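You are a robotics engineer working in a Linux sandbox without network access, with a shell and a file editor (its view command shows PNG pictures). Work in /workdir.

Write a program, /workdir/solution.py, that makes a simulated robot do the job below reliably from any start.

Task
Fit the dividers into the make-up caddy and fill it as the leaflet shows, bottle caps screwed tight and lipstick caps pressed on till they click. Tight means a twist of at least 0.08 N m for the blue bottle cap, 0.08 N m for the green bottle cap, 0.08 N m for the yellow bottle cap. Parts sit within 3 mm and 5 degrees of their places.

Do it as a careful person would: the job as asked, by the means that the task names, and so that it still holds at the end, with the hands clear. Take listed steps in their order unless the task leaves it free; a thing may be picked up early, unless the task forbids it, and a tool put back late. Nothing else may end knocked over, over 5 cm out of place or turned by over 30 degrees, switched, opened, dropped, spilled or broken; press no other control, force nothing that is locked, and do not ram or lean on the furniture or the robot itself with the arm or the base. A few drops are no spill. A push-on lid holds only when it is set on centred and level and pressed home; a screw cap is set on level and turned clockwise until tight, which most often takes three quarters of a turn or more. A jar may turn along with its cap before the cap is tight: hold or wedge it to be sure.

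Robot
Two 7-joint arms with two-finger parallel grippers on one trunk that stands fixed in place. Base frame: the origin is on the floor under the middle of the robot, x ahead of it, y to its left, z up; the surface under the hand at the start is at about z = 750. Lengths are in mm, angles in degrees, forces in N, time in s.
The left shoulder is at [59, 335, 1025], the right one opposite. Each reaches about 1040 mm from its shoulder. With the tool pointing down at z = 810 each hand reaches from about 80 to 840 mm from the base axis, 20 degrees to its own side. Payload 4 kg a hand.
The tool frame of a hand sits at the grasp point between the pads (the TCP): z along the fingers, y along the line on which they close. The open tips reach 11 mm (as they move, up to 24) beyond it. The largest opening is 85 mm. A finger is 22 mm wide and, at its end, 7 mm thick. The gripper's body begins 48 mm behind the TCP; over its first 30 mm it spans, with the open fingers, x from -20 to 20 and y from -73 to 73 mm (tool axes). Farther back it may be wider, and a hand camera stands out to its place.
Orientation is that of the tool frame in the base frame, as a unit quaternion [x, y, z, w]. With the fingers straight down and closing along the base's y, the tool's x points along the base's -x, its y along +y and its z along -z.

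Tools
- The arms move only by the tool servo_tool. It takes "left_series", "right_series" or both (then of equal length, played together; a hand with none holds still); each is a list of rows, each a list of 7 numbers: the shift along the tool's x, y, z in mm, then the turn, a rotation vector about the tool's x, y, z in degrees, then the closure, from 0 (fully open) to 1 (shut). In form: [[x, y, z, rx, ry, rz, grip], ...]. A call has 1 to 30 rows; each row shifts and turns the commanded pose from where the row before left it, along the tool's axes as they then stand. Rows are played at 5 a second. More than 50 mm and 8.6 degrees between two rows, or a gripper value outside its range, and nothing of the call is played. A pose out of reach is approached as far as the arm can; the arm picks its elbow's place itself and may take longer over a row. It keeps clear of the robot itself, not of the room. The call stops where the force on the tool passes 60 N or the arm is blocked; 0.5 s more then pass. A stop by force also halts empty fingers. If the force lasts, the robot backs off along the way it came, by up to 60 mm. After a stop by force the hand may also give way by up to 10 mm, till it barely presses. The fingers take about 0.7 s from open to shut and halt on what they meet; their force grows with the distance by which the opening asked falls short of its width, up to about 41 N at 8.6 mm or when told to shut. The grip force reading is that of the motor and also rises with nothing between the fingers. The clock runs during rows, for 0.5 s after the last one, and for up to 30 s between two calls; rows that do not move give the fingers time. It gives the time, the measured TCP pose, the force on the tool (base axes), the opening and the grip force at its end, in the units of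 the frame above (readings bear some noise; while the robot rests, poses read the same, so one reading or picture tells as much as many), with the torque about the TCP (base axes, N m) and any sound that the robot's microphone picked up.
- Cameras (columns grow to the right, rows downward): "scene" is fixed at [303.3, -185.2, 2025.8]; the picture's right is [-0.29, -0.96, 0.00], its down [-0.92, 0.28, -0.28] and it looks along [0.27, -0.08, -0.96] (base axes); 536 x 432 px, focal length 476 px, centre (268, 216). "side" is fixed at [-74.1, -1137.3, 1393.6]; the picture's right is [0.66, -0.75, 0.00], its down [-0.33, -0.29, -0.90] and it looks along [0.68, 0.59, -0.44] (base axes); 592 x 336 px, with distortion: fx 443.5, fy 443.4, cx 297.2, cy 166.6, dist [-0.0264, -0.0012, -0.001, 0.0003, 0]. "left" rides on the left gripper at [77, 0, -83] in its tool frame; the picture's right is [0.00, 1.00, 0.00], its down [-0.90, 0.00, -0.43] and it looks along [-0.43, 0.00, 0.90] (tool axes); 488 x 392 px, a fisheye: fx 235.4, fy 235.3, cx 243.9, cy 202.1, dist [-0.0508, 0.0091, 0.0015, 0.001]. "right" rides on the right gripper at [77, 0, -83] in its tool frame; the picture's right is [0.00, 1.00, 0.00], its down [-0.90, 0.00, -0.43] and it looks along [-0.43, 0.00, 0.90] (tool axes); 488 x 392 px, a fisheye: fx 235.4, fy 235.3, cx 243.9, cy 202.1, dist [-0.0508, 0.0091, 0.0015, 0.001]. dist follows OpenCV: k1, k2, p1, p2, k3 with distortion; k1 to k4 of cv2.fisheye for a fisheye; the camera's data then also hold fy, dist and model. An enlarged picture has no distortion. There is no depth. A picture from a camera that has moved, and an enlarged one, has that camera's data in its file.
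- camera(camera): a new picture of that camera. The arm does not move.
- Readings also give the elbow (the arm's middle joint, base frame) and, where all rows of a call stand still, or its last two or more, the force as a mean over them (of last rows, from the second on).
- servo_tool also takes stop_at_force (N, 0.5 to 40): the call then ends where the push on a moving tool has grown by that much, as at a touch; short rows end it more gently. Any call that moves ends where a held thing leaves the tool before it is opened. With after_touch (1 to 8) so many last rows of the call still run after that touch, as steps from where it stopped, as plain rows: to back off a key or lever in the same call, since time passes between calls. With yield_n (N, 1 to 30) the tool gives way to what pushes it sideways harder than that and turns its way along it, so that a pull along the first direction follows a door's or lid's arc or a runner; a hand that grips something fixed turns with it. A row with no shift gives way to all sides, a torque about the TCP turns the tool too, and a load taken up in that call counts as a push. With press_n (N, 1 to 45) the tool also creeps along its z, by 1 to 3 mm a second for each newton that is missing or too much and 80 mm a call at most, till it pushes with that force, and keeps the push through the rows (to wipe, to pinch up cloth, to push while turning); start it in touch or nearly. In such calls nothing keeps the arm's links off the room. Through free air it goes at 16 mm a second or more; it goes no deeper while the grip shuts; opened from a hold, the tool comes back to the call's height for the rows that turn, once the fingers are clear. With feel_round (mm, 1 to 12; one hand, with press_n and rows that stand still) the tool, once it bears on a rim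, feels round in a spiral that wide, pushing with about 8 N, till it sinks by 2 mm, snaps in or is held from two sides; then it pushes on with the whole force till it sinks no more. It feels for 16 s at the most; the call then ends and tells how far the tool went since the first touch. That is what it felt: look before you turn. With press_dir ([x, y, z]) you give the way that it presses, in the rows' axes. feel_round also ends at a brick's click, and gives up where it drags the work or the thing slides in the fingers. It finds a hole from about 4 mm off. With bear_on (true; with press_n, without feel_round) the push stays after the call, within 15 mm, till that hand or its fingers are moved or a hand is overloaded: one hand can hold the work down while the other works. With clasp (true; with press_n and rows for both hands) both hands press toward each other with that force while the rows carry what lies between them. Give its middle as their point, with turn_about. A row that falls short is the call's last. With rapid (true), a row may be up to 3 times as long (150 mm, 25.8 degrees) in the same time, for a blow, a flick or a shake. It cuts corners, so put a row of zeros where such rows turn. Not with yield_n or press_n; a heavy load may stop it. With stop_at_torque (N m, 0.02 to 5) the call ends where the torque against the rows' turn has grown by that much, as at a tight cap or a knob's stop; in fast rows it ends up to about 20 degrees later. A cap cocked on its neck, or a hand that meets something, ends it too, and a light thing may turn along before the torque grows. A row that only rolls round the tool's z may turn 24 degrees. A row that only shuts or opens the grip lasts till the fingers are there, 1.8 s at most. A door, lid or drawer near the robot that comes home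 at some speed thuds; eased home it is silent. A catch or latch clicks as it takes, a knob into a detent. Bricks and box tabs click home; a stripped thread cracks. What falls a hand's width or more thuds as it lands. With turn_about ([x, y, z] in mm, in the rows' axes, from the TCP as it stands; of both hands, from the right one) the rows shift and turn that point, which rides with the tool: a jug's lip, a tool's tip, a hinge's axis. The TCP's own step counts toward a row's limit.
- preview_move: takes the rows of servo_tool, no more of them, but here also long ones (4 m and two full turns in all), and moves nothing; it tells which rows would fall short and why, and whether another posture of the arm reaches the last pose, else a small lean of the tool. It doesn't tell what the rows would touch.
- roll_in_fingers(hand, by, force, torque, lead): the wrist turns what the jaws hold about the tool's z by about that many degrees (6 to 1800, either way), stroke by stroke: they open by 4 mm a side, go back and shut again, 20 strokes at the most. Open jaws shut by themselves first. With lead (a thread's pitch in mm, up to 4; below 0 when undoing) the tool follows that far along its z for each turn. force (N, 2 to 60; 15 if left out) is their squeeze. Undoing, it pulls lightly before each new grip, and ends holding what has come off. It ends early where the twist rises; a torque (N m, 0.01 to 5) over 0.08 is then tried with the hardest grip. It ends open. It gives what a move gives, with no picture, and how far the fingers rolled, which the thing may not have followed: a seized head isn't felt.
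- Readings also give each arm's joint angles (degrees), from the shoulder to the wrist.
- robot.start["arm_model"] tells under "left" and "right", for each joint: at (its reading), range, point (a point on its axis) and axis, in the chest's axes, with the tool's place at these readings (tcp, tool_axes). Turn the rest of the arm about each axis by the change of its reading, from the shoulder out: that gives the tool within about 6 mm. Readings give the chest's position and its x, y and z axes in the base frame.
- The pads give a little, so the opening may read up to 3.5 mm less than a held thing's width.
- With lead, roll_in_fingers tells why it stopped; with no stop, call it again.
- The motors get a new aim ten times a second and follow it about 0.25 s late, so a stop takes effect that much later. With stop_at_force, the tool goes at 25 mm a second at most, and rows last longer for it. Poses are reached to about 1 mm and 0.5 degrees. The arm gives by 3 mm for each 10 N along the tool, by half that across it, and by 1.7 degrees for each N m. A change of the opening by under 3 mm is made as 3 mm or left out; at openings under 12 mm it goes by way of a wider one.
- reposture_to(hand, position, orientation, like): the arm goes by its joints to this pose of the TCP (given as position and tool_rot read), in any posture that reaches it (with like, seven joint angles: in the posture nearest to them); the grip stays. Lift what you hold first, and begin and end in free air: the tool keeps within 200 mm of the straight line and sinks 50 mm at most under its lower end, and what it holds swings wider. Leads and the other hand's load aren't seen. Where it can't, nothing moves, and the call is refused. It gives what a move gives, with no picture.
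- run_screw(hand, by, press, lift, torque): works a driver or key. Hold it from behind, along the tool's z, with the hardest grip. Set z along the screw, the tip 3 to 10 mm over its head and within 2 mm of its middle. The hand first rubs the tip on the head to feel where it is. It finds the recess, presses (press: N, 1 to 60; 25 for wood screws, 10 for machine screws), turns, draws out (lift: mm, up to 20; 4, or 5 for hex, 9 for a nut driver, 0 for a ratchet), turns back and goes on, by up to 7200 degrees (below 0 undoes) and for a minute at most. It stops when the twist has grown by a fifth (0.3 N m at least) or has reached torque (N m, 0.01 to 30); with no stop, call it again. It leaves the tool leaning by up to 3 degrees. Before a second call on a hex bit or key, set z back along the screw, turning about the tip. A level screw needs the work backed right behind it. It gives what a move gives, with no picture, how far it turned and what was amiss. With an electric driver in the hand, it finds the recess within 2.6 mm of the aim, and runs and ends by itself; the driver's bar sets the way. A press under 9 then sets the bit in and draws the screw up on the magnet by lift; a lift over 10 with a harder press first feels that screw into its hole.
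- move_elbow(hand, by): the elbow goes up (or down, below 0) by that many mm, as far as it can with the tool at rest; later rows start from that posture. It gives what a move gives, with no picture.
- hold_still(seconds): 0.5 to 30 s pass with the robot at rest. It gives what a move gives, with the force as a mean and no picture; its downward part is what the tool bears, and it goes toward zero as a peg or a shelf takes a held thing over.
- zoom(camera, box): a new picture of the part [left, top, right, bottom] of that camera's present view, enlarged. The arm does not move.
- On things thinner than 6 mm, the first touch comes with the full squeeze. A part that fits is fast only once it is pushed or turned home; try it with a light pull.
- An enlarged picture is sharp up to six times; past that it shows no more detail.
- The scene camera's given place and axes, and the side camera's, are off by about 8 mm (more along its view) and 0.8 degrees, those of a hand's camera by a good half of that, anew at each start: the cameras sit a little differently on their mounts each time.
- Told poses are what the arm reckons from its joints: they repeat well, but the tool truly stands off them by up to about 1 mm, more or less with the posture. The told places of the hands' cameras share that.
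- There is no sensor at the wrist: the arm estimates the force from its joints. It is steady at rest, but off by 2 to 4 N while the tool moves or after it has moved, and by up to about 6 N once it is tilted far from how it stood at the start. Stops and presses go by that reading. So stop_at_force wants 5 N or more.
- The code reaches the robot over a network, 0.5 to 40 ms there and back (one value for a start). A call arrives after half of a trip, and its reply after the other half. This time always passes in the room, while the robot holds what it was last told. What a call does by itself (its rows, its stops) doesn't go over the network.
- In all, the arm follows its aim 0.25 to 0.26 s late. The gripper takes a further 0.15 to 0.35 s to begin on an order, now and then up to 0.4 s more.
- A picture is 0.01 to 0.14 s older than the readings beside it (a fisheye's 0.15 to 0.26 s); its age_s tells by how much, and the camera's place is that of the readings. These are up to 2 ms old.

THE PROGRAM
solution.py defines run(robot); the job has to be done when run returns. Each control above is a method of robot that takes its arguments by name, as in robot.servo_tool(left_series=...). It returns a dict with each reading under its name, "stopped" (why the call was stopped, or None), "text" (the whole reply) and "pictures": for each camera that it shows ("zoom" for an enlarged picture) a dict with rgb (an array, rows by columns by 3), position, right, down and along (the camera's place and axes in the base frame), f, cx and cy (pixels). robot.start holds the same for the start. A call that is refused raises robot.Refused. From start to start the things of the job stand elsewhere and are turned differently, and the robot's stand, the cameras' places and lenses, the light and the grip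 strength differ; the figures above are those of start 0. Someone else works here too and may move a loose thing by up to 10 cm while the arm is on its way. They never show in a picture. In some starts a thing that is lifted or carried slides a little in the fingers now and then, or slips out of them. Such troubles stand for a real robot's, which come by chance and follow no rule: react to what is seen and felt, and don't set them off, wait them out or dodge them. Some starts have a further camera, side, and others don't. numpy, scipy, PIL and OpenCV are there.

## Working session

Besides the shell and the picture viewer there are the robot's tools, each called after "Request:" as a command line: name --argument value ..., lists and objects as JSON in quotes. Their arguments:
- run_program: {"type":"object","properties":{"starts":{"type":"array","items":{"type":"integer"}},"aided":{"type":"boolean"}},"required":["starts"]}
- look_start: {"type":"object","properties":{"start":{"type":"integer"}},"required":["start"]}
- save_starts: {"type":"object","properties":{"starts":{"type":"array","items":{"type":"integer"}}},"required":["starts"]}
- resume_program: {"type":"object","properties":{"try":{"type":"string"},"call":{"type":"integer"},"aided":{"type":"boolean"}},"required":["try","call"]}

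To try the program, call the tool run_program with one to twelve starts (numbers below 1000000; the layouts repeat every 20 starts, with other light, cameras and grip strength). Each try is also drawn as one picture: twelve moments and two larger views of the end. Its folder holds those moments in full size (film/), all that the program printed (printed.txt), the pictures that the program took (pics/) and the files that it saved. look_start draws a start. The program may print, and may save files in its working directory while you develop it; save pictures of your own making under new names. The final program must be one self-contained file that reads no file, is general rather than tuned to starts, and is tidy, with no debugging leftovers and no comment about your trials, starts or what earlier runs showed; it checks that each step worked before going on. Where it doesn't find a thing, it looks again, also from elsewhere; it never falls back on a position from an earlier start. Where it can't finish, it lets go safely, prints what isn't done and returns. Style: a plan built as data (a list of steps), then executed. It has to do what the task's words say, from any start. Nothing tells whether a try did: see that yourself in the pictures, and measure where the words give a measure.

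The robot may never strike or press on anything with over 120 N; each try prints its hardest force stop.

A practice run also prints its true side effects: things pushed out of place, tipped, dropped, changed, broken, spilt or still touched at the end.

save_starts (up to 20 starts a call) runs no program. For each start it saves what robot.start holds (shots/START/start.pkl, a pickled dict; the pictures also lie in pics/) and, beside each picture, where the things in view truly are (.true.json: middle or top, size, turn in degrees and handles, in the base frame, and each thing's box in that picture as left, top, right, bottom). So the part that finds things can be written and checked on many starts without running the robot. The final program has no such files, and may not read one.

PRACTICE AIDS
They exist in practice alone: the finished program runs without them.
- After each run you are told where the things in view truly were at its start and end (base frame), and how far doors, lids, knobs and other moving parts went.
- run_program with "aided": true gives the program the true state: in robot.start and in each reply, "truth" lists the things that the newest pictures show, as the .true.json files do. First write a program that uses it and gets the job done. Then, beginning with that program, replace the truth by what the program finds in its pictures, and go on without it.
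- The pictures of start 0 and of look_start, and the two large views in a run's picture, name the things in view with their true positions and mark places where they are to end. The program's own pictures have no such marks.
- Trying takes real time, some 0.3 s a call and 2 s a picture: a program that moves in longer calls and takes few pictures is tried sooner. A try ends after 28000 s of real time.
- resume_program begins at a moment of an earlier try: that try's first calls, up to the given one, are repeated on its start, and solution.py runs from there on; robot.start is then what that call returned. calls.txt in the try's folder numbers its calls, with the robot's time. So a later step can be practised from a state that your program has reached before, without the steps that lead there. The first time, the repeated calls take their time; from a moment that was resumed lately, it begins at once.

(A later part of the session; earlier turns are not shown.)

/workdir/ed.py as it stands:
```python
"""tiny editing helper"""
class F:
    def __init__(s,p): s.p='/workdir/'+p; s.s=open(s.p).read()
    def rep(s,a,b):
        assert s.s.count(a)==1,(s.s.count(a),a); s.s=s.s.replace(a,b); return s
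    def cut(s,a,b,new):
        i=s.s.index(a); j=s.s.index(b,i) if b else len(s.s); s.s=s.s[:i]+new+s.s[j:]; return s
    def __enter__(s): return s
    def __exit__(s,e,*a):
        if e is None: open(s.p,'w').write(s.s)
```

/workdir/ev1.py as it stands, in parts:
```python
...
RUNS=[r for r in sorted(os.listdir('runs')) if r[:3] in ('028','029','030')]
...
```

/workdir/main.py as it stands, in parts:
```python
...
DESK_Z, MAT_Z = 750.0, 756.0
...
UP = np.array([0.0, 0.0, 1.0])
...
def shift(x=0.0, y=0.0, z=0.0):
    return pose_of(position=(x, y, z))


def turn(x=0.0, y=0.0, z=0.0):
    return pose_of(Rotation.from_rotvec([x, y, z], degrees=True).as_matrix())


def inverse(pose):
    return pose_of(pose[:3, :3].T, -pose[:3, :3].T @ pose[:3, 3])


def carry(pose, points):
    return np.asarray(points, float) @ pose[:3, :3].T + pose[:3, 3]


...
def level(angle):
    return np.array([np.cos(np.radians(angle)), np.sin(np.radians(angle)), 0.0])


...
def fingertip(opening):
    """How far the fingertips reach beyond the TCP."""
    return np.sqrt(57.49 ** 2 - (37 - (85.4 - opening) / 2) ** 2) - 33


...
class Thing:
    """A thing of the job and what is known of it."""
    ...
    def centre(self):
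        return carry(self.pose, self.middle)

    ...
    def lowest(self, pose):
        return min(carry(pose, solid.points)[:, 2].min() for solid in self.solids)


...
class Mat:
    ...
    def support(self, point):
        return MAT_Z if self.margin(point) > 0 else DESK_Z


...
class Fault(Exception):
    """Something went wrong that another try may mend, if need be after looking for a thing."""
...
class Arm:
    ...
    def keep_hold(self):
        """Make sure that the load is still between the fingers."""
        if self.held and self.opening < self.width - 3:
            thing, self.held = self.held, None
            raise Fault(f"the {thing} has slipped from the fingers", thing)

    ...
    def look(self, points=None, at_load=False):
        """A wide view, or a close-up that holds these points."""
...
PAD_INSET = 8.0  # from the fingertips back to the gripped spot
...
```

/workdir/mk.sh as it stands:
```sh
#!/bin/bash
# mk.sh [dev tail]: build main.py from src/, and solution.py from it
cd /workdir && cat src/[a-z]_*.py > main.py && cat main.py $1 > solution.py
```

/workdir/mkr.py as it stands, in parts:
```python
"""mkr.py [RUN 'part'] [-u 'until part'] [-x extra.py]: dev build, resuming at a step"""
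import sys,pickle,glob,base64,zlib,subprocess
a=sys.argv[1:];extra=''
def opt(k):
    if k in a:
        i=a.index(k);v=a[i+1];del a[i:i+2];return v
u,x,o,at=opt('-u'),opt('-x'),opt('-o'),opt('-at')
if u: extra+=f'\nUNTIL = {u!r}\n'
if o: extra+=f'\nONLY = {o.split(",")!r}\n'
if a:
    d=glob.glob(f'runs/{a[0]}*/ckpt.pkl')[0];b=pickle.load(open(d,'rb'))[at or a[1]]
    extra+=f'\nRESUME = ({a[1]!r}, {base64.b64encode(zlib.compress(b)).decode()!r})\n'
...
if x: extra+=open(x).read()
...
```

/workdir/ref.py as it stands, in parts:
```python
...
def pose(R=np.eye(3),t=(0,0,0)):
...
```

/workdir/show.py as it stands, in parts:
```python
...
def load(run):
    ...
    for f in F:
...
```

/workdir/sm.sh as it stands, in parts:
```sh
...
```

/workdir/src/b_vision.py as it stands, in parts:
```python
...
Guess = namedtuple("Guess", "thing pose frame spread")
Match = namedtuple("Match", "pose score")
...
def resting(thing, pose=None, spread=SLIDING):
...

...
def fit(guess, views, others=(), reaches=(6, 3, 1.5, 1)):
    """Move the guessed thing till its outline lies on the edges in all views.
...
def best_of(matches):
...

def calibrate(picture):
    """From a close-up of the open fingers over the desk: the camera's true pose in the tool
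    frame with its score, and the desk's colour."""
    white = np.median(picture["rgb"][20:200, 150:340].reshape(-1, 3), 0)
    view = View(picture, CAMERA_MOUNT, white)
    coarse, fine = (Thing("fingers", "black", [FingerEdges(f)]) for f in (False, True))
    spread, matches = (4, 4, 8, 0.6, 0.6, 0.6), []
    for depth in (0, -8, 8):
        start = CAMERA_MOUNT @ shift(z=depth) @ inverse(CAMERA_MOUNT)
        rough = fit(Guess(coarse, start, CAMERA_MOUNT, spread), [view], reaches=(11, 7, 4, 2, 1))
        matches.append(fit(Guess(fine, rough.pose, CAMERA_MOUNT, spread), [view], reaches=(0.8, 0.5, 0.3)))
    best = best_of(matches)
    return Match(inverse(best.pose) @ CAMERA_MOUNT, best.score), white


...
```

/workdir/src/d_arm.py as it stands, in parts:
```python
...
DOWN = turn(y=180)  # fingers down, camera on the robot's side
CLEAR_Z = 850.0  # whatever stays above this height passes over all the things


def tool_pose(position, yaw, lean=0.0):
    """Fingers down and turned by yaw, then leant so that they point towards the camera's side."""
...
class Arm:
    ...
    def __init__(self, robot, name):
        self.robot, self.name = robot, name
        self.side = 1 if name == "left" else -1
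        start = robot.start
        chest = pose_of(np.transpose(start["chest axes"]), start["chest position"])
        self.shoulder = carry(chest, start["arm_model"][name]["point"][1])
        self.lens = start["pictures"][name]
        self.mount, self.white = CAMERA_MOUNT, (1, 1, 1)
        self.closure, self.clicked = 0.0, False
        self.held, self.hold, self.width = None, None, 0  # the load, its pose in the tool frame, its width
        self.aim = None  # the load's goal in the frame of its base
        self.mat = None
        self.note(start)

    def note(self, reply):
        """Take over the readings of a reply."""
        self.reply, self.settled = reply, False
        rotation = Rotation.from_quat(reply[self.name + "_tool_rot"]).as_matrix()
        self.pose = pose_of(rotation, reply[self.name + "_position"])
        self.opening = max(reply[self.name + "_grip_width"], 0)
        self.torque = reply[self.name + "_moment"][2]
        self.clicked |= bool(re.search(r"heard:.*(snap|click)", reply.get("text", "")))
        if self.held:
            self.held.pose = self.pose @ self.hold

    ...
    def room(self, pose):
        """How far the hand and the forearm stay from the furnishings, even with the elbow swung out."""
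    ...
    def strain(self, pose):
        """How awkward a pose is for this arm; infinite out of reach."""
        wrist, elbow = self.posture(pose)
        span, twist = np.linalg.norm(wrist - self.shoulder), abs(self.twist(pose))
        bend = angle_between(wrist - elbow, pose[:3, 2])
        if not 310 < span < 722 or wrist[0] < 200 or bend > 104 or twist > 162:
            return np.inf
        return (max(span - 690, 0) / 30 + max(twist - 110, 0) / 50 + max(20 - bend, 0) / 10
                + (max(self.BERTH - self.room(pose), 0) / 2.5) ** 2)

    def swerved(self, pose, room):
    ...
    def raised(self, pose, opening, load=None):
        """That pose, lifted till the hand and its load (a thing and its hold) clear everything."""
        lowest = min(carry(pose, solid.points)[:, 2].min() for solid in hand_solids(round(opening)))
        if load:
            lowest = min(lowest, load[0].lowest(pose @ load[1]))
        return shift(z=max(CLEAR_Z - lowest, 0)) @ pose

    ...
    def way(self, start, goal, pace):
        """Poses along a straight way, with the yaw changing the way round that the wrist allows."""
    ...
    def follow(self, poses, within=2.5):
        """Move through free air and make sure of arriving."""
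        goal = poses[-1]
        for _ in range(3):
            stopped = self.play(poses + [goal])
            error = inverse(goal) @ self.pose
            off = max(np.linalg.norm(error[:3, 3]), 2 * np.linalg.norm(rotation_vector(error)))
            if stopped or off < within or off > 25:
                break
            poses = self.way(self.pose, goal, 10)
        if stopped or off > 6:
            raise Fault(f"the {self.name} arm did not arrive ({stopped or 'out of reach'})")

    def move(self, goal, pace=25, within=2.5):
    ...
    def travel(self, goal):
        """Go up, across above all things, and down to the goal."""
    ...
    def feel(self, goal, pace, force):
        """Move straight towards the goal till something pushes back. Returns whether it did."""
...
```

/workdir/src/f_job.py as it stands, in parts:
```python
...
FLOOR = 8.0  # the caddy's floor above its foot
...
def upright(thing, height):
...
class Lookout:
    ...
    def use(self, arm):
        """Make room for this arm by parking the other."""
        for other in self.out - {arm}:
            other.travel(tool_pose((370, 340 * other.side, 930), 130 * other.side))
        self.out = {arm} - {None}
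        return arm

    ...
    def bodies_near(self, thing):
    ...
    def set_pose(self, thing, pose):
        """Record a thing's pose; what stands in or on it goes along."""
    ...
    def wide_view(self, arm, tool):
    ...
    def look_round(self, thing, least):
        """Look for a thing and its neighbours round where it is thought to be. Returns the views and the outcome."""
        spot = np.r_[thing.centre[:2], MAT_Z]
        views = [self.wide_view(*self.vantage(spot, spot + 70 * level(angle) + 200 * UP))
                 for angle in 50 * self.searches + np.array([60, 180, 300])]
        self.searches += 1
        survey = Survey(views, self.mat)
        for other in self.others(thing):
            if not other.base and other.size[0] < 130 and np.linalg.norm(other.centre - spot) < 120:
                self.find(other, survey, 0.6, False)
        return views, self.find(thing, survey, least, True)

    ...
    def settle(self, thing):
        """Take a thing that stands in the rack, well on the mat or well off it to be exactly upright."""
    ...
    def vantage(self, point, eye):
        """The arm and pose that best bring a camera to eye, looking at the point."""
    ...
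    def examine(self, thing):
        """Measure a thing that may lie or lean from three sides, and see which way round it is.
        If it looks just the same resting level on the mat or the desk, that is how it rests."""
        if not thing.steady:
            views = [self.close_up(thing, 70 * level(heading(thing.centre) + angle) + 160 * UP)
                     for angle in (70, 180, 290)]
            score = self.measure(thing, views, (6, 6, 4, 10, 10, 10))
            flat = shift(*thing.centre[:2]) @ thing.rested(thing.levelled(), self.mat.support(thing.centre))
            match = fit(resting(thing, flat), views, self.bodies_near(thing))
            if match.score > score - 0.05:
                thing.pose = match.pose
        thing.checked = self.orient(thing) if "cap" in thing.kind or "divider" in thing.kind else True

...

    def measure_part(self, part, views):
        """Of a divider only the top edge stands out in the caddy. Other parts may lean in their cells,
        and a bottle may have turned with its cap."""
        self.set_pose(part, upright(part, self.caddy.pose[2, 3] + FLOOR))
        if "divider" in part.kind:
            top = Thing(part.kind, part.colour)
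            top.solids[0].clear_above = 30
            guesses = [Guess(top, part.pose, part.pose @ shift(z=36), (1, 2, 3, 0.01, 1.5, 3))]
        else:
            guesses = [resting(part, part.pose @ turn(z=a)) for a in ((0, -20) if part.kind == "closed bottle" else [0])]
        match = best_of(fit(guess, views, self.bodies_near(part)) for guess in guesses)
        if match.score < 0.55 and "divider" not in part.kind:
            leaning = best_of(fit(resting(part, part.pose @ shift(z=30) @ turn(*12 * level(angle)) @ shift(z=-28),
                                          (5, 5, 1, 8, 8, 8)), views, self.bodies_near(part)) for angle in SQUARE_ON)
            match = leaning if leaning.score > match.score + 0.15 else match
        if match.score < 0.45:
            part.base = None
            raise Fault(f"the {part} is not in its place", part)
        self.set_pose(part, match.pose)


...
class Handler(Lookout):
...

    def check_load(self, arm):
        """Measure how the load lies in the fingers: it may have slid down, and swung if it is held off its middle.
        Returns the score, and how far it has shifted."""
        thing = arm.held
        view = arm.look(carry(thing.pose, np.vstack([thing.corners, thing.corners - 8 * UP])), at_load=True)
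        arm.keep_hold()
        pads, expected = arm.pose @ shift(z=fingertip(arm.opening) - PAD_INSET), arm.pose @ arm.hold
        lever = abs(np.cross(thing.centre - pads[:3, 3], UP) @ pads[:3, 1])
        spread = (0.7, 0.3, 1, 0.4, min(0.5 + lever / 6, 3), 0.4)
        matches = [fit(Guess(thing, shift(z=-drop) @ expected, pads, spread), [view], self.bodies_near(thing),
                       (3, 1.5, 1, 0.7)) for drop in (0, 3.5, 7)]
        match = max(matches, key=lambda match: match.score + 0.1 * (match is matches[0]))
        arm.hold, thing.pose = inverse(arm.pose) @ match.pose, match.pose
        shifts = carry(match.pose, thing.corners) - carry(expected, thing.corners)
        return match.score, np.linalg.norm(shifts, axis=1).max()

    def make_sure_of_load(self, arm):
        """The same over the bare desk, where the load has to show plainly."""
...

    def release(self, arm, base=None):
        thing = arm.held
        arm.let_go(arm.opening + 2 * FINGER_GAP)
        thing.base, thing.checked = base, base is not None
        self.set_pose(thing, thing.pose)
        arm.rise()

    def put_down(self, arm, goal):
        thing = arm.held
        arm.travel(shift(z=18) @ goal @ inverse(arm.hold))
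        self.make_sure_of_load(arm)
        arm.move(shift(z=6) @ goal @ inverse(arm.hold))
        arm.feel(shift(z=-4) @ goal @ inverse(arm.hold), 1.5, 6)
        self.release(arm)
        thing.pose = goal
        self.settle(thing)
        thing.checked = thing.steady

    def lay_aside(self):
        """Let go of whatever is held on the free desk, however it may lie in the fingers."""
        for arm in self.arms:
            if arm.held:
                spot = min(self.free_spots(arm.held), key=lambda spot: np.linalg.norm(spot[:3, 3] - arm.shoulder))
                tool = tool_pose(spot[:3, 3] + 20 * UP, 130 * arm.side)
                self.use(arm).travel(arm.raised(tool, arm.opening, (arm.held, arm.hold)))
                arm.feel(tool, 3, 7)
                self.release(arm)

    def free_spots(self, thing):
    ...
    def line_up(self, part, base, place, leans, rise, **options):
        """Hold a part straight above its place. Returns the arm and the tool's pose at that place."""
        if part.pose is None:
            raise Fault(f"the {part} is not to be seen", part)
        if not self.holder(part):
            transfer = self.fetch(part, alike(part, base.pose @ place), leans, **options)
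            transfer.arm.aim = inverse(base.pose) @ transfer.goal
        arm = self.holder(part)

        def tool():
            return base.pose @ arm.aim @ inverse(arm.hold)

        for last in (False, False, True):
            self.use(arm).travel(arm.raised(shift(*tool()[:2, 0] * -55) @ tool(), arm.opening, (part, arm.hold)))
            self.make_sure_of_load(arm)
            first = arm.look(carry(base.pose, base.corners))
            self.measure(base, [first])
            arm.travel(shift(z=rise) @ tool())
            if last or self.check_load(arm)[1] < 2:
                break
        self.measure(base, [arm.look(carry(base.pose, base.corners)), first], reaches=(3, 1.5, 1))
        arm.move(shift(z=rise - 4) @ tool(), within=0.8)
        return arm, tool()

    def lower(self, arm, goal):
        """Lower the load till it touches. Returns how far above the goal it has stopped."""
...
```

```bash
cd /workdir; cat > e1.py <<'E'
from ed import F
with F('src/d_arm.py') as f:
    f.rep('''CLEAR_Z = 850.0  # whatever stays above this height passes over all the things
''','''CLEAR_Z = 850.0  # whatever stays above this height passes over all the things
SAG = 10.0  # a load is carried that much higher, in case it slides down in the fingers
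PARKED = np.array([370.0, 340.0, 930.0])  # where the left hand waits; the right one opposite
''')
    f.rep('''        self.mat = None
        self.note(start)
''','''        self.mat, self.missed = None, []  # missed: poses at which the arm did not arrive
        self.note(start)
''')
    f.rep('''        self.torque = reply[self.name + "_moment"][2]
''','''        self.force, self.torque = np.linalg.norm(reply[self.name + "_ft_force"]), reply[self.name + "_moment"][2]
''')
    f.rep('''        if not 310 < span < 722 or wrist[0] < 200 or bend > 104 or twist > 162:
            return np.inf
        return (max(span - 690, 0) / 30 + max(twist - 110, 0) / 50 + max(20 - bend, 0) / 10
                + (max(self.BERTH - self.room(pose), 0) / 2.5) ** 2)
''','''        apart = np.linalg.norm(wrist[:2] - PARKED[:2] * (1, -self.side))
        if not 310 < span < 722 or wrist[0] < 200 or bend > 104 or twist > 162 or apart < 250:
            return np.inf
        missed = any(np.linalg.norm(pose[:2, 3] - other[:2, 3]) < 60 and np.sum(pose[:3, :3] * other[:3, :3]) > 2.9
                     for other in self.missed)
        return (max(span - 690, 0) / 30 + max(twist - 110, 0) / 50 + max(20 - bend, 0) / 10
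                + (max(self.BERTH - self.room(pose), 0) / 2.5) ** 2 + 20 * missed)
''')
    f.rep('''load[0].lowest(pose @ load[1]))''','''load[0].lowest(pose @ load[1]) - SAG)''')
    f.rep('''            if stopped or off < within or off > 25:
                break
            poses = self.way(self.pose, goal, 10)
        if stopped or off > 6:
            raise''','''            stopped = stopped or (off > within and self.force > 15 and "it has met something")
            if stopped or off < within or off > 25:
                break
            poses = self.way(self.pose, goal, 10)
        if stopped or off > 6:
            self.missed.append(goal)
            raise''')
with F('src/f_job.py') as f:
    f.rep('''tool_pose((370, 340 * other.side, 930), 130 * other.side)''','''tool_pose(PARKED * (1, other.side, 1), 130 * other.side)''')
    f.rep('''        spot = np.r_[thing.centre[:2], MAT_Z]
        views = [self.wide_view(*self.vantage(spot, spot + 70 * level(angle) + 200 * UP))
                 for angle in 50 * self.searches + np.array([60, 180, 300])]
        self.searches += 1
''','''        spot = np.r_[thing.centre[:2], MAT_Z]
        self.searches += 1
        views = [self.wide_view(*self.vantage(spot, spot + 70 * level(angle) + 200 * UP))
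                 for angle in 50 * self.searches + np.array([0, 120, 240])]
''')
    f.rep('''            if match.score > score - 0.05:
                thing.pose = match.pose
''','''            ground = min(self.mat.support(corner) for corner in carry(thing.pose, thing.corners))
            lifted = shift(z=max(ground - thing.lowest(thing.pose), 0)) @ thing.pose
            thing.pose = match.pose if match.score > score - 0.08 else lifted
''')
    f.cut('''    def measure_part(self, part, views):''','''        if match.score < 0.55 and "divider" not in part.kind:''','''    def measure_part(self, part, views):
        """Of a divider only the top edge stands out in the caddy. Other parts may lean in their cells,
        and a bottle may have turned with its cap."""
        self.set_pose(part, upright(part, self.caddy.pose[2, 3] + FLOOR))
        others = self.bodies_near(part)
        if "divider" in part.kind:
            top = Thing(part.kind, part.colour)
            top.solids[0].clear_above = 30
            match = fit(Guess(top, part.pose, part.pose @ shift(z=36), (1, 2, 3, 0.01, 1.5, 3)), views, others)
        else:
            match = fit_glossy(resting(part), views, others)
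        if match.score < 0.8 and part.kind == "closed bottle":
            match = best_of([match, fit_glossy(resting(part, part.pose @ turn(z=-20)), views, others)])
''')
    f.rep('''(5, 5, 1, 8, 8, 8)), views, self.bodies_near(part)) for''','''(5, 5, 1, 8, 8, 8)), views, others) for''')
    f.rep('''        matches = [fit(Guess(thing, shift(z=-drop) @ expected, pads, spread), [view], self.bodies_near(thing),
                       (3, 1.5, 1, 0.7)) for drop in (0, 3.5, 7)]
        match = max(matches, key=lambda match: match.score + 0.1 * (match is matches[0]))
''','''        match = Match(expected, -1)
        for drop in np.arange(0, 22, 3.5):
            if drop < 10 or match.score < 0.8:
                other = fit(Guess(thing, shift(z=-drop) @ expected, pads, spread), [view], self.bodies_near(thing),
                            (3, 1.5, 1, 0.7))
                match = best_of([match, other]) if other.score > match.score + 0.1 * (drop > 0) else match
''')
    f.rep('''        arm.travel(shift(z=18) @ goal @ inverse(arm.hold))
        self.make_sure_of_load(arm)
        arm.move(shift(z=6) @ goal @ inverse(arm.hold))
        arm.feel(shift(z=-4) @ goal @ inverse(arm.hold), 1.5, 6)
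''','''        arm.travel(shift(z=28) @ goal @ inverse(arm.hold))
        self.make_sure_of_load(arm)
        arm.move(shift(z=20) @ goal @ inverse(arm.hold))
        self.lower(arm, goal @ inverse(arm.hold))
''')
    f.rep('''            if arm.held:
                spot = min(self.free_spots(arm.held), key=lambda spot: np.linalg.norm(spot[:3, 3] - arm.shoulder))
                tool = tool_pose(spot[:3, 3] + 20 * UP, 130 * arm.side)
                self.use(arm).travel(arm.raised(tool, arm.opening, (arm.held, arm.hold)))
                arm.feel(tool, 3, 7)
                self.release(arm)
''','''            if thing := arm.held:
                spot = min(self.free_spots(thing), key=lambda spot: np.linalg.norm(spot[:3, 3] - arm.shoulder))
                tool = tool_pose(spot[:3, 3] + 20 * UP, 130 * arm.side)
                self.use(arm).travel(arm.raised(tool, arm.opening, (thing, arm.hold)))
                arm.feel(tool, 3, 7)
                self.release(arm)
                thing.pose = shift(z=DESK_Z - thing.lowest(thing.pose)) @ thing.pose
                self.settle(thing)
''')
with F('src/b_vision.py') as f:
    f.rep('''def calibrate(picture):''','''def fit_glossy(guess, views, others):
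    """The neighbours' reflections can lead a fit astray, so a poor one is begun again a little aside."""
    match = fit(guess, views, others)
    aside = [guess._replace(pose=shift(*1.5 * level(angle)) @ match.pose) for angle in range(0, 360, 60)]
    return best_of([match] + [fit(other, views, others, (1, 1, 1)) for other in aside if match.score < 0.85])


def calibrate(picture):''')
E
python3 e1.py && ./mk.sh && grep -n "best_of(\[match, other\])" -B8 -A8 src/f_job.py
```

```text
341-        pads, expected = arm.pose @ shift(z=fingertip(arm.opening) - PAD_INSET), arm.pose @ arm.hold
342-        lever = abs(np.cross(thing.centre - pads[:3, 3], UP) @ pads[:3, 1])
343-        spread = (0.7, 0.3, 1, 0.4, min(0.5 + lever / 6, 3), 0.4)
344-        match = Match(expected, -1)
345-        for drop in np.arange(0, 22, 3.5):
346-            if drop < 10 or match.score < 0.8:
347-                other = fit(Guess(thing, shift(z=-drop) @ expected, pads, spread), [view], self.bodies_near(thing),
348-                            (3, 1.5, 1, 0.7))
349:                match = best_of([match, other]) if other.score > match.score + 0.1 * (drop > 0) else match
350-        arm.hold, thing.pose = inverse(arm.pose) @ match.pose, match.pose
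351-        shifts = carry(match.pose, thing.corners) - carry(expected, thing.corners)
352-        return match.score, np.linalg.norm(shifts, axis=1).max()
353-
354-    def make_sure_of_load(self, arm):
355-        """The same over the bare desk, where the load has to show plainly."""
356-        if self.check_load(arm)[0] < 0.4:
357-            raise Fault(f"the {arm.held} has shifted in the fingers", arm.held)
```

```bash
cd /workdir; cat > e1.py <<'E'
from ed import F
with F('src/f_job.py') as f:
    f.cut('''    def check_load(self, arm):''','''    def release(self, arm, base=None):''','''    def check_load(self, arm, limit=np.inf):
        """Measure how the load lies in the fingers: it may have slid down, and swung if it is held off its middle.
        Returns the score; or None, and nothing is noted, if it seems to have shifted by more than the limit."""
        thing, matches = arm.held, []
        view = arm.look(carry(thing.pose, np.vstack([thing.corners, thing.corners - 12 * UP])), at_load=True)
        arm.keep_hold()
        pads, expected = arm.pose @ shift(z=fingertip(arm.opening) - PAD_INSET), arm.pose @ arm.hold
        lever = abs(np.cross(thing.centre - pads[:3, 3], UP) @ pads[:3, 1])
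        spread = (0.7, 0.3, 1, 0.4, min(0.5 + lever / 6, 3), 0.4)
        for drops in ((0, 3.5, 7), (10.5, 14, 17.5, 21)):
            matches += [fit(Guess(thing, shift(z=-drop) @ expected, pads, spread), [view], self.bodies_near(thing),
                            (3, 1.5, 1, 0.7)) for drop in drops]
            match = max(matches, key=lambda match: match.score + 0.1 * (match is matches[0]))
            if match.score > 0.8:
                break
        if np.linalg.norm(carry(match.pose - expected, thing.corners), axis=1).max() > limit:
            return None
        arm.hold, thing.pose = inverse(arm.pose) @ match.pose, match.pose
        return match.score

    def make_sure_of_load(self, arm):
        """The same over the bare desk, where the load has to show plainly."""
        if self.check_load(arm) < 0.4:
            raise Fault(f"the {arm.held} has shifted in the fingers", arm.held)

''')
    f.rep('''if last or self.check_load(arm)[1] < 2:''','''if last or self.check_load(arm, limit=2) is not None:''')
E
python3 e1.py && ./mk.sh; cat > ev3.py <<'E'
from ev1 import *
n=0
for run in RUNS:
    F=load(run);last=None
    for i,f in enumerate(F):
        pose,frame,spread=f['guess']
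        if spread[1]!=0.3 or not f['truth']: continue
        k=f['views'][0].pose.tobytes()
        if k==last: continue
        last=k;t=f['thing'];n+=1
        if max(g['score'] for g in F[i:i+3] if g['guess'][2][1]==0.3)>0.8 and f['score']>0.8: continue
        ms=[fit(Guess(t,shift(z=-d)@pose,frame,spread),f['views'],f['others'],(3,1.5,1,.7)) for d in np.arange(0,22,3.5)]
        s=np.array([m.score for m in ms]);s0=s+0.1*(np.arange(7)==0);j=np.argmax(s0[:3]);j=j if s[j]>0.8 else np.argmax(s0)
        c=lambda p: carry(p,{'closed bottle':(0,0,36.5),'closed lipstick':(0,0,35.5)}.get(t.kind,t.middle))-f['truth']['centre']
        if j or s[0]<0.6 or s[3:].max()>s[0]-0.1: print(run[2:],i,t,(s*100).round().astype(int),j,'exp',c(pose),'got',c(ms[j].pose))
print(n)
E
time python3 ev3.py | head -70
```

```text
8_start4 30 pink short divider [43 27 24 14 22 23 22] 0 exp [0.2 0.6 0.2] got [0.2 0.6 0.2]
8_start4 53 pink short divider [35 39 27 14 17 29 14] 0 exp [ 0.6 -0.1  1.8] got [ 0.6 -0.2  1.8]
8_start4 75 pink short divider [48 32 23 19 17 18 17] 0 exp [-0.  -0.5  0.1] got [-0.  -0.5  0.1]
8_start4 245 orange lipstick cap [72 83 41 32 34 33 32] 1 exp [-0.   0.1  0.5] got [-1.6  0.5 -1.5]
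9_start11 189 orange lipstick cap [56 42 44 43 34 24 33] 0 exp [1.2 0.3 0.5] got [1.2 0.3 0.5]
9_start15 1 cream caddy [53 46 46 97 79 95 54] 3 exp [ 0.8  0.3 10.6] got [ 0.1 -0.6 -0.1]
9_start15 23 pink short divider [52 35 33 36 37 29 26] 0 exp [ 0.2 -0.4  0.5] got [ 0.2 -0.2  0.4]
9_start15 35 pink short divider [42 33 24 16 21 18 11] 0 exp [ 0.  -0.2  0.3] got [-0.  -0.1  0.3]
9_start15 214 purple lipstick cap [57 58 30 26 25 12 16] 0 exp [ 0.2 -0.1 -0.4] got [ 0.1 -0.2 -0.3]
9_start15 218 purple lipstick cap [52 33 32 52 18 28 31] 0 exp [1.  0.1 0.5] got [1.1 0.2 0.6]
9_start7 185 purple lipstick [79 89 55 40 40 34 38] 1 exp [ 0.5 -0.2 -0.4] got [-0.5 -0.1 -2.3]
9_start7 231 purple lipstick cap [57 58 55 32 38 16 10] 0 exp [-0.4 -1.3  0.3] got [-0.3  0.4 -0.2]
0_start12 184 purple lipstick [78 83 89 50 41 37 33] 2 exp [0.1 1.  1.2] got [-1.3  1.2 -3.1]
0_start13 23 pink short divider [47 50 22 18 42 33 29] 0 exp [-0.1  0.3  0. ] got [-0.2  0.4  0. ]
0_start13 35 pink short divider [48 45 15 29 42 32 29] 0 exp [ 0.3 -0.1 -0.5] got [ 0.2 -0.1 -0.5]
0_start13 203 purple lipstick cap [53 50 21 10 14 16  6] 0 exp [0.3 0.1 0.2] got [ 0.1 -0.   0.2]
0_start19 53 blue bottle [48 48 46 48 93 93 89] 4 exp [-1.8 -1.1 15.1] got [-0.5 -1.1 -0.7]
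0_start19 57 blue bottle [45 54 68 90 90 92 61] 5 exp [-0.6 -0.9 14.7] got [-0.9 -0.9 -0.6]
0_start19 60 blue bottle [68 93 93 49 41 41 39] 1 exp [ 0.9 -1.2  4.6] got [-0.2 -1.3 -0.5]
0_start19 213 orange lipstick cap [58 56 56 37 25 25 37] 0 exp [-1.  -0.3 -0.4] got [-0.8 -0.2 -0.3]
0_start19 221 purple lipstick cap [45 18 11  3 19 19  3] 0 exp [-0.  -1.2 -2. ] got [-0.8 -1.3 -1.2]
0_start31 1 cream caddy [52 53 55 65 43 63 65] 6 exp [-1.6  0.6 17. ] got [-2.9 -1.1 -2.6]
0_start31 5 cream caddy [53 53 55 59 65 93 92] 5 exp [-1.5  0.6 17.9] got [-1.3 -0.4 -0.8]
0_start31 9 cream caddy [53 53 55 80 65 92 37] 5 exp [-0.5  0.4 13.4] got [-2.1 -1.5 -1.2]
0_start35 23 pink short divider [52 23 20 23 23 15 33] 0 exp [ 0.5 -0.   0.5] got [0.6 0.  0.5]
0_start35 35 pink short divider [38 36 14  9 21  8 20] 0 exp [ 0.5 -0.7 -0.5] got [ 0.4 -0.6 -0.6]
0_start35 214 orange lipstick cap [62 78 29 24 45 43 21] 1 exp [-0.   0.8 -0. ] got [-1.7  1.5 -1.5]
419
real	0m24.785s
user	0m21.125s
sys	0m3.464s
```

```bash
cd /workdir; python3 mkr.py && python3 -c "import solution" && awk 'length>120' main.py
```

```text
(no output)
```

Request:
run_program --starts '[31,9,14,16,18]' --aided true

```text
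start 31: the program ran to its end; ended at 1297 s after 900 calls; force stops 0; side effects: none; picture: runs/031_start31/film.png
truly, at the start (base frame, mm): cream make-up caddy middle [528.0, -87.0, 775.0], turned 178.0 degrees; long pink divider middle [670.0, 271.0, 780.0], turned -88.0 degrees; short pink divider middle [672.0, 223.0, 780.0], turned -88.0 degrees; short pink divider middle [674.0, 175.0, 780.0], turned -88.0 degrees; red lipstick middle [495.0, 49.0, 791.0], turned 93.0 degrees; orange lipstick middle [674.0, 364.0, 761.0], turned -178.0 degrees; purple lipstick middle [518.0, 225.0, 791.0], turned -16.0 degrees; blue lotion bottle middle [529.0, -329.0, 792.0], turned -47.0 degrees; green lotion bottle middle [751.0, -236.0, 792.0], turned -28.0 degrees; yellow lotion bottle middle [739.0, 115.0, 792.0], turned -167.0 degrees; red lipstick cap middle [665.0, -118.0, 773.0], turned 133.0 degrees; orange lipstick cap middle [617.0, -225.0, 773.0], turned -5.0 degrees; purple lipstick cap middle [816.0, -337.0, 767.0], turned 141.0 degrees; blue bottle cap middle [751.0, -149.0, 766.0], turned 170.0 degrees; green bottle cap middle [487.0, 281.0, 766.0], turned -6.0 degrees; yellow bottle cap middle [552.0, 123.0, 766.0], turned 168.0 degrees
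truly, at the end (base frame, mm): cream make-up caddy middle [363.0, 3.0, 769.0], turned -97.0 degrees; long pink divider middle [358.0, 4.0, 776.0], turned 173.0 degrees; short pink divider middle [360.0, -18.0, 776.0], turned -97.0 degrees; short pink divider middle [366.0, 25.0, 776.0], turned -97.0 degrees; red lipstick middle [347.0, 50.0, 793.0], turned 40.0 degrees; orange lipstick middle [341.0, 4.0, 793.0], turned -152.0 degrees; purple lipstick middle [336.0, -38.0, 793.0], turned 93.0 degrees; blue lotion bottle middle [386.0, 44.0, 794.0], turned 83.0 degrees; green lotion bottle middle [381.0, 2.0, 794.0], turned 84.0 degrees; yellow lotion bottle middle [375.0, -43.0, 794.0], turned 82.0 degrees; red lipstick cap middle [347.0, 50.0, 818.0], turned -84.0 degrees; orange lipstick cap middle [341.0, 4.0, 818.0], turned 28.0 degrees; purple lipstick cap middle [336.0, -38.0, 818.0], turned -179.0 degrees; blue bottle cap middle [386.0, 44.0, 830.0], turned 147.0 degrees; green bottle cap middle [381.0, 2.0, 830.0], turned 104.0 degrees; yellow bottle cap middle [375.0, -43.0, 830.0], turned -140.0 degrees
caddy: the cream caddy is not where it was
The caddy is filled.

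start 9: the program ran to its end; ended at 1254 s after 871 calls; force stops 0; side effects: none; picture: runs/031_start9/film.png
truly, at the start (base frame, mm): cream make-up caddy middle [646.0, 1.0, 775.0], turned 71.0 degrees; long pink divider middle [695.0, 350.0, 780.0], turned -87.0 degrees; short pink divider middle [697.0, 302.0, 780.0], turned -87.0 degrees; short pink divider middle [699.0, 254.0, 780.0], turned -87.0 degrees; red lipstick middle [505.0, 153.0, 791.0], turned 156.0 degrees; orange lipstick middle [756.0, 185.0, 791.0], turned -73.0 degrees; purple lipstick middle [524.0, 98.0, 791.0], turned 103.0 degrees; blue lotion bottle middle [523.0, -217.0, 792.0], turned 117.0 degrees; green lotion bottle middle [622.0, -273.0, 792.0], turned 117.0 degrees; yellow lotion bottle middle [682.0, -172.0, 792.0], turned 38.0 degrees; red lipstick cap middle [680.0, -265.0, 773.0], turned -175.0 degrees; orange lipstick cap middle [749.0, -4.0, 773.0], turned 152.0 degrees; purple lipstick cap middle [752.0, -67.0, 773.0], turned -132.0 degrees; blue bottle cap middle [587.0, 211.0, 766.0], turned -40.0 degrees; green bottle cap middle [688.0, -110.0, 766.0], turned -138.0 degrees; yellow bottle cap middle [529.0, 247.0, 766.0], turned -131.0 degrees
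truly, at the end (base frame, mm): cream make-up caddy middle [366.0, 0.0, 769.0], turned 90.0 degrees; long pink divider middle [371.0, 0.0, 776.0], turned 180.0 degrees; short pink divider middle [366.0, 21.0, 776.0], turned 90.0 degrees; short pink divider middle [366.0, -23.0, 776.0], turned 90.0 degrees; red lipstick middle [389.0, -45.0, 793.0], turned 178.0 degrees; orange lipstick middle [388.0, 0.0, 793.0], turned 121.0 degrees; purple lipstick middle [388.0, 44.0, 793.0], turned 117.0 degrees; blue lotion bottle middle [349.0, -45.0, 794.0], turned -90.0 degrees; green lotion bottle middle [349.0, 1.0, 794.0], turned -91.0 degrees; yellow lotion bottle middle [349.0, 43.0, 794.0], turned -180.0 degrees; red lipstick cap middle [389.0, -45.0, 818.0], turned -168.0 degrees; orange lipstick cap middle [388.0, 0.0, 818.0], turned -85.0 degrees; purple lipstick cap middle [388.0, 44.0, 818.0], turned -146.0 degrees; blue bottle cap middle [349.0, -45.0, 830.0], turned 34.0 degrees; green bottle cap middle [349.0, 1.0, 830.0], turned -4.0 degrees; yellow bottle cap middle [349.0, 43.0, 830.0], turned -73.0 degrees
red lipstick cap: the red lipstick cap is not where it was
The caddy is filled.

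start 14: the program ran to its end; ended at 1337 s after 900 calls; force stops 0; side effects: none; picture: runs/031_start14/film.png
truly, at the start (base frame, mm): cream make-up caddy middle [639.0, 119.0, 775.0], turned 93.0 degrees; long pink divider middle [689.0, 333.0, 780.0], turned -86.0 degrees; short pink divider middle [693.0, 285.0, 780.0], turned -86.0 degrees; short pink divider middle [696.0, 237.0, 780.0], turned -86.0 degrees; red lipstick middle [756.0, 367.0, 791.0], turned -49.0 degrees; orange lipstick middle [692.0, -91.0, 791.0], turned 109.0 degrees; purple lipstick middle [607.0, 8.0, 791.0], turned 76.0 degrees; blue lotion bottle middle [621.0, -208.0, 792.0], turned -64.0 degrees; green lotion bottle middle [704.0, -246.0, 792.0], turned -168.0 degrees; yellow lotion bottle middle [552.0, -249.0, 792.0], turned -123.0 degrees; red lipstick cap middle [747.0, -147.0, 773.0], turned -162.0 degrees; orange lipstick cap middle [547.0, 109.0, 773.0], turned -6.0 degrees; purple lipstick cap middle [571.0, -113.0, 773.0], turned 142.0 degrees; blue bottle cap middle [713.0, -39.0, 766.0], turned -155.0 degrees; green bottle cap middle [775.0, 210.0, 766.0], turned 45.0 degrees; yellow bottle cap middle [771.0, -77.0, 766.0], turned 154.0 degrees
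truly, at the end (base frame, mm): cream make-up caddy middle [364.0, 0.0, 769.0], turned 90.0 degrees; long pink divider middle [369.0, 0.0, 776.0], turned 180.0 degrees; short pink divider middle [364.0, 21.0, 776.0], turned 90.0 degrees; short pink divider middle [364.0, -23.0, 776.0], turned 90.0 degrees; red lipstick middle [385.0, -44.0, 793.0], turned 97.0 degrees; orange lipstick middle [385.0, -1.0, 793.0], turned 127.0 degrees; purple lipstick middle [387.0, 43.0, 793.0], turned 93.0 degrees; blue lotion bottle middle [346.0, -44.0, 794.0], turned 0.0 degrees; green lotion bottle middle [346.0, 0.0, 794.0], turned 0.0 degrees; yellow lotion bottle middle [348.0, 44.0, 794.0], turned 0.0 degrees; red lipstick cap middle [385.0, -44.0, 818.0], turned -100.0 degrees; orange lipstick cap middle [385.0, -1.0, 818.0], turned 95.0 degrees; purple lipstick cap middle [387.0, 43.0, 818.0], turned 152.0 degrees; blue bottle cap middle [346.0, -44.0, 830.0], turned 141.0 degrees; green bottle cap middle [346.0, 0.0, 830.0], turned -118.0 degrees; yellow bottle cap middle [348.0, 44.0, 830.0], turned 97.0 degrees
The caddy is filled.

start 16: the program ran to its end; ended at 1196 s after 837 calls; force stops 0; side effects: none; picture: runs/031_start16/film.png
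truly, at the start (base frame, mm): cream make-up caddy middle [613.0, 58.0, 775.0], turned -88.0 degrees; long pink divider middle [699.0, 354.0, 780.0], turned -88.0 degrees; short pink divider middle [701.0, 306.0, 780.0], turned -88.0 degrees; short pink divider middle [702.0, 258.0, 780.0], turned -88.0 degrees; red lipstick middle [545.0, 254.0, 791.0], turned 61.0 degrees; orange lipstick middle [540.0, 402.0, 791.0], turned 51.0 degrees; purple lipstick middle [486.0, 184.0, 791.0], turned 178.0 degrees; blue lotion bottle middle [643.0, -149.0, 792.0], turned 110.0 degrees; green lotion bottle middle [703.0, -243.0, 792.0], turned 46.0 degrees; yellow lotion bottle middle [539.0, -119.0, 792.0], turned 147.0 degrees; red lipstick cap middle [628.0, -249.0, 773.0], turned 29.0 degrees; orange lipstick cap middle [641.0, -200.0, 773.0], turned -53.0 degrees; purple lipstick cap middle [513.0, -253.0, 773.0], turned -159.0 degrees; blue bottle cap middle [609.0, -62.0, 766.0], turned 43.0 degrees; green bottle cap middle [529.0, 154.0, 766.0], turned 71.0 degrees; yellow bottle cap middle [737.0, -67.0, 766.0], turned -147.0 degrees
truly, at the end (base frame, mm): cream make-up caddy middle [366.0, 3.0, 769.0], turned -99.0 degrees; long pink divider middle [360.0, 4.0, 776.0], turned 171.0 degrees; short pink divider middle [362.0, -18.0, 776.0], turned -99.0 degrees; short pink divider middle [369.0, 26.0, 776.0], turned -99.0 degrees; red lipstick middle [352.0, 50.0, 793.0], turned 20.0 degrees; orange lipstick middle [343.0, 6.0, 793.0], turned 93.0 degrees; purple lipstick middle [337.0, -36.0, 793.0], turned -64.0 degrees; blue lotion bottle middle [389.0, 44.0, 794.0], turned 171.0 degrees; green lotion bottle middle [383.0, 0.0, 794.0], turned 171.0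 degrees; yellow lotion bottle middle [374.0, -43.0, 794.0], turned -99.0 degrees; red lipstick cap middle [352.0, 50.0, 818.0], turned -25.0 degrees; orange lipstick cap middle [343.0, 6.0, 818.0], turned -61.0 degrees; purple lipstick cap middle [337.0, -36.0, 818.0], turned 175.0 degrees; blue bottle cap middle [389.0, 44.0, 830.0], turned -161.0 degrees; green bottle cap middle [383.0, 0.0, 830.0], turned 148.0 degrees; yellow bottle cap middle [374.0, -43.0, 830.0], turned -63.0 degrees
green bottle: the green bottle does not go in
The caddy is filled.

start 18: the program ran to its end; ended at 1569 s after 1182 calls; force stops 0; side effects: none; picture: runs/031_start18/film.png
truly, at the start (base frame, mm): cream make-up caddy middle [668.0, -2.0, 775.0], turned 88.0 degrees; long pink divider middle [701.0, 279.0, 780.0], turned -89.0 degrees; short pink divider middle [703.0, 231.0, 780.0], turned -89.0 degrees; short pink divider middle [704.0, 183.0, 780.0], turned -89.0 degrees; red lipstick middle [556.0, 197.0, 791.0], turned -177.0 degrees; orange lipstick middle [504.0, 329.0, 791.0], turned -174.0 degrees; purple lipstick middle [668.0, 113.0, 791.0], turned -1.0 degrees; blue lotion bottle middle [654.0, -272.0, 792.0], turned 90.0 degrees; green lotion bottle middle [751.0, -44.0, 792.0], turned 116.0 degrees; yellow lotion bottle middle [534.0, -226.0, 792.0], turned 58.0 degrees; red lipstick cap middle [514.0, -343.0, 773.0], turned 126.0 degrees; orange lipstick cap middle [525.0, -142.0, 773.0], turned -56.0 degrees; purple lipstick cap middle [521.0, 17.0, 773.0], turned -88.0 degrees; blue bottle cap middle [642.0, -328.0, 766.0], turned 35.0 degrees; green bottle cap middle [661.0, -132.0, 766.0], turned -175.0 degrees; yellow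 bottle cap middle [495.0, 169.0, 766.0], turned 68.0 degrees
truly, at the end (base frame, mm): cream make-up caddy middle [367.0, 2.0, 769.0], turned 89.0 degrees; long pink divider middle [372.0, 2.0, 776.0], turned 179.0 degrees; short pink divider middle [367.0, 23.0, 776.0], turned 90.0 degrees; short pink divider middle [367.0, -21.0, 776.0], turned 89.0 degrees; red lipstick middle [389.0, -43.0, 793.0], turned -176.0 degrees; orange lipstick middle [389.0, 2.0, 793.0], turned -147.0 degrees; purple lipstick middle [388.0, 46.0, 793.0], turned 21.0 degrees; blue lotion bottle middle [350.0, -43.0, 794.0], turned -90.0 degrees; green lotion bottle middle [350.0, 1.0, 794.0], turned -1.0 degrees; yellow lotion bottle middle [351.0, 47.0, 794.0], turned 179.0 degrees; red lipstick cap middle [389.0, -43.0, 818.0], turned 116.0 degrees; orange lipstick cap middle [389.0, 2.0, 818.0], turned -45.0 degrees; purple lipstick cap middle [388.0, 46.0, 818.0], turned 73.0 degrees; blue bottle cap middle [350.0, -43.0, 830.0], turned -93.0 degrees; green bottle cap middle [350.0, 1.0, 830.0], turned -74.0 degrees; yellow bottle cap middle [351.0, 47.0, 830.0], turned 135.0 degrees
blue bottle cap: the blue bottle cap has slipped from the fingers
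green bottle: the green closed bottle does not stay in its place
green bottle: the green closed bottle does not stay in its place
green bottle: the green closed bottle does not stay in its place
green bottle: the green closed bottle does not stay in its place
The caddy is filled.
```

View /workdir/runs/031_start18/film.png

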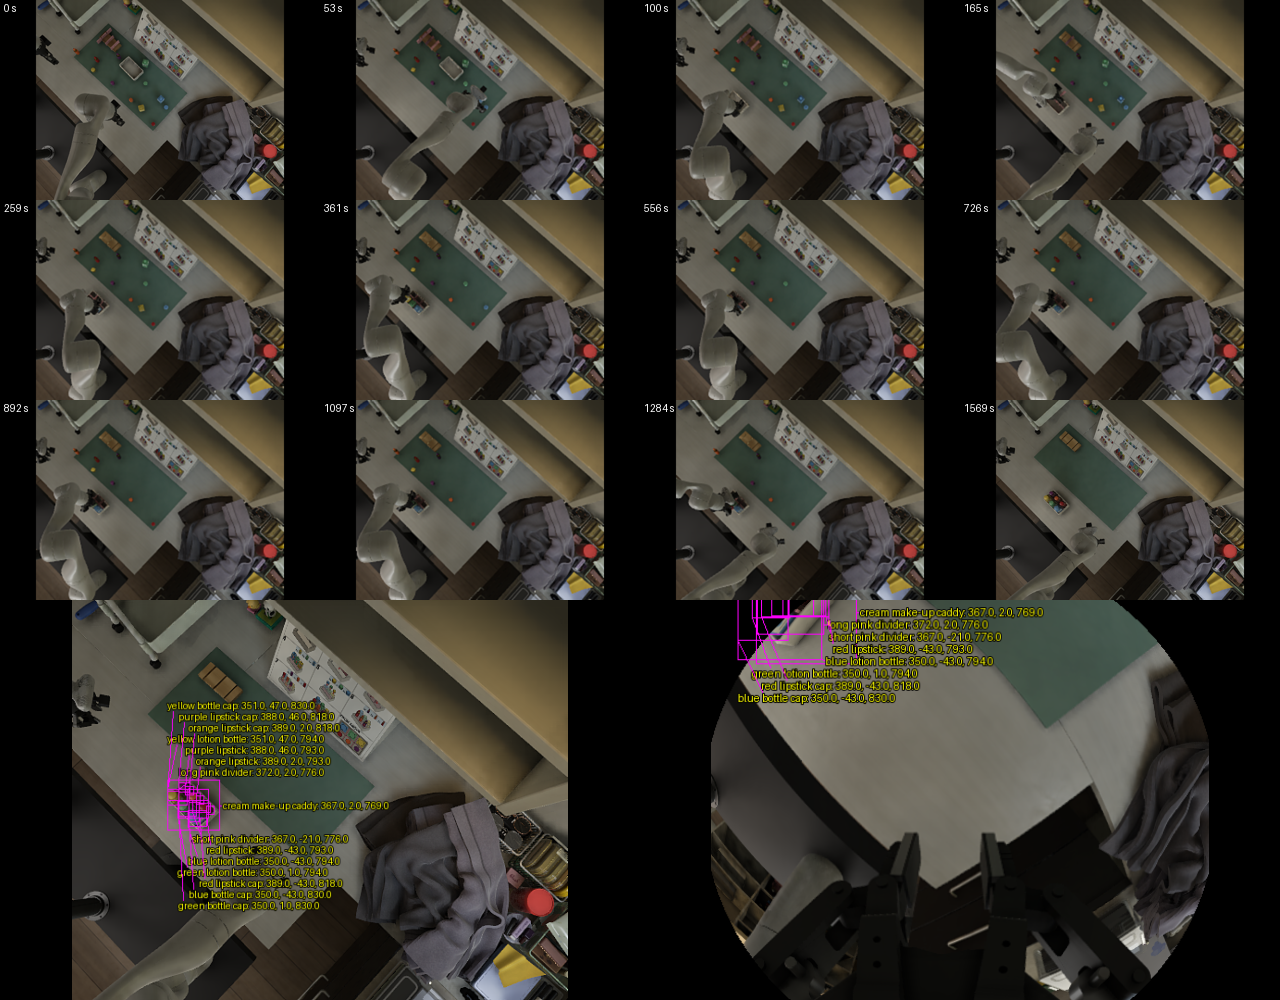

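```bash
cd /workdir; ./sm.sh 031_start18; ./sm.sh 031_start16; ./sm.sh 031_start31; grep -c TROLLEY runs/031*/log.txt
```

```text
== 031_start18
[0] the cameras [8] the desk find_all [34] caddy [53] longD [85] first shortD [116] second shortD [147] blueB [178] greenB bring_near [222] yellowB [251] blueB cap <thud> [263] FAULT blueB cap has slipped from the fingers find_again {0 0.99 [ 607.5 -290.2  766.5] tilt 2.24 | [608, -290, 766], 0} [275] blueB cap+ ~.. ~0.14 ~0.33 ~0.35 [369] blueB+ nudge [393] greenB cap ~0.11 ~.. ~0.28 ~0.31 [467] greenB+ nudge nudge nudge nudge [540] FAULT green closedB does not stay in its place [542] greenB++ nudge nudge nudge nudge [618] FAULT green closedB does not stay in its place [620] greenB+++ nudge nudge nudge nudge [696] FAULT green closedB does not stay in its place [698] greenB++++ nudge nudge nudge nudge [772] FAULT green closedB does not stay in its place [774] greenB+++++ nudge nudge nudge [839] yellowB cap ~0.12 ~.. ~0.29 ~0.28 [916] yellowB+ nudge [941] redL [969] orangeL [1007] purpleL nudge nudge [1072] redL cap <snap> [1099] redL+ [1105] orangeL cap <snap> [1131] orangeL+ [1137] purpleL cap <snap> [1163] purpleL+ [1169] all parts 
== 031_start16
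[0] the cameras [8] the desk find_all [34] caddy [53] longD [86] first shortD [115] second shortD [146] blueB [176] greenB [195] FAULT greenB does not go in [197] greenB+ [218] yellowB nudge [263] blueB cap ~.. ~-0.1 ~.. ~0.21 ~0.3 ~0.48 [345] blueB+ nudge [370] greenB cap ~0.07 ~-0.21 ~.. ~0.34 ~0.44 [447] greenB++ nudge [471] yellowB cap bring_near ~.. ~0.36 ~0.59 [567] yellowB+ nudge [591] redL [622] orangeL [659] purpleL nudge [707] redL cap <snap> [734] redL+ [740] orangeL cap <snap> [767] orangeL+ nudge [792] purpleL cap <snap> [818] purpleL+ [824] all parts 
== 031_start31
[0] the cameras [8] the desk find_all [34] caddy [38] FAULT cream caddy is not where it was find_again {0 0.95 [600.4 -28.3 773.9] tilt 0.38 | [602, -28, 775], 0} [50] caddy+ [69] longD [101] first shortD [130] second shortD [160] blueB [190] greenB [217] yellowB [255] blueB cap bring_near ~.. ~0.33 ~0.21 ~0.35 [357] blueB+ nudge [381] greenB cap ~.. ~0.24 ~0.32 ~0.45 [466] greenB+ nudge [490] yellowB cap ~.. ~0.29 ~0.32 [574] yellowB+ nudge [600] redL [627] orangeL bring_near bring_near nudge [728] purpleL nudge [773] redL cap <snap> [800] redL+ [806] orangeL cap <snap> [833] orangeL+ [839] purpleL cap bring_near <snap> [881] purpleL+ [887] all parts 
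runs/031_start14/log.txt:0
runs/031_start16/log.txt:0
runs/031_start18/log.txt:0
runs/031_start31/log.txt:0
runs/031_start9/log.txt:0
```

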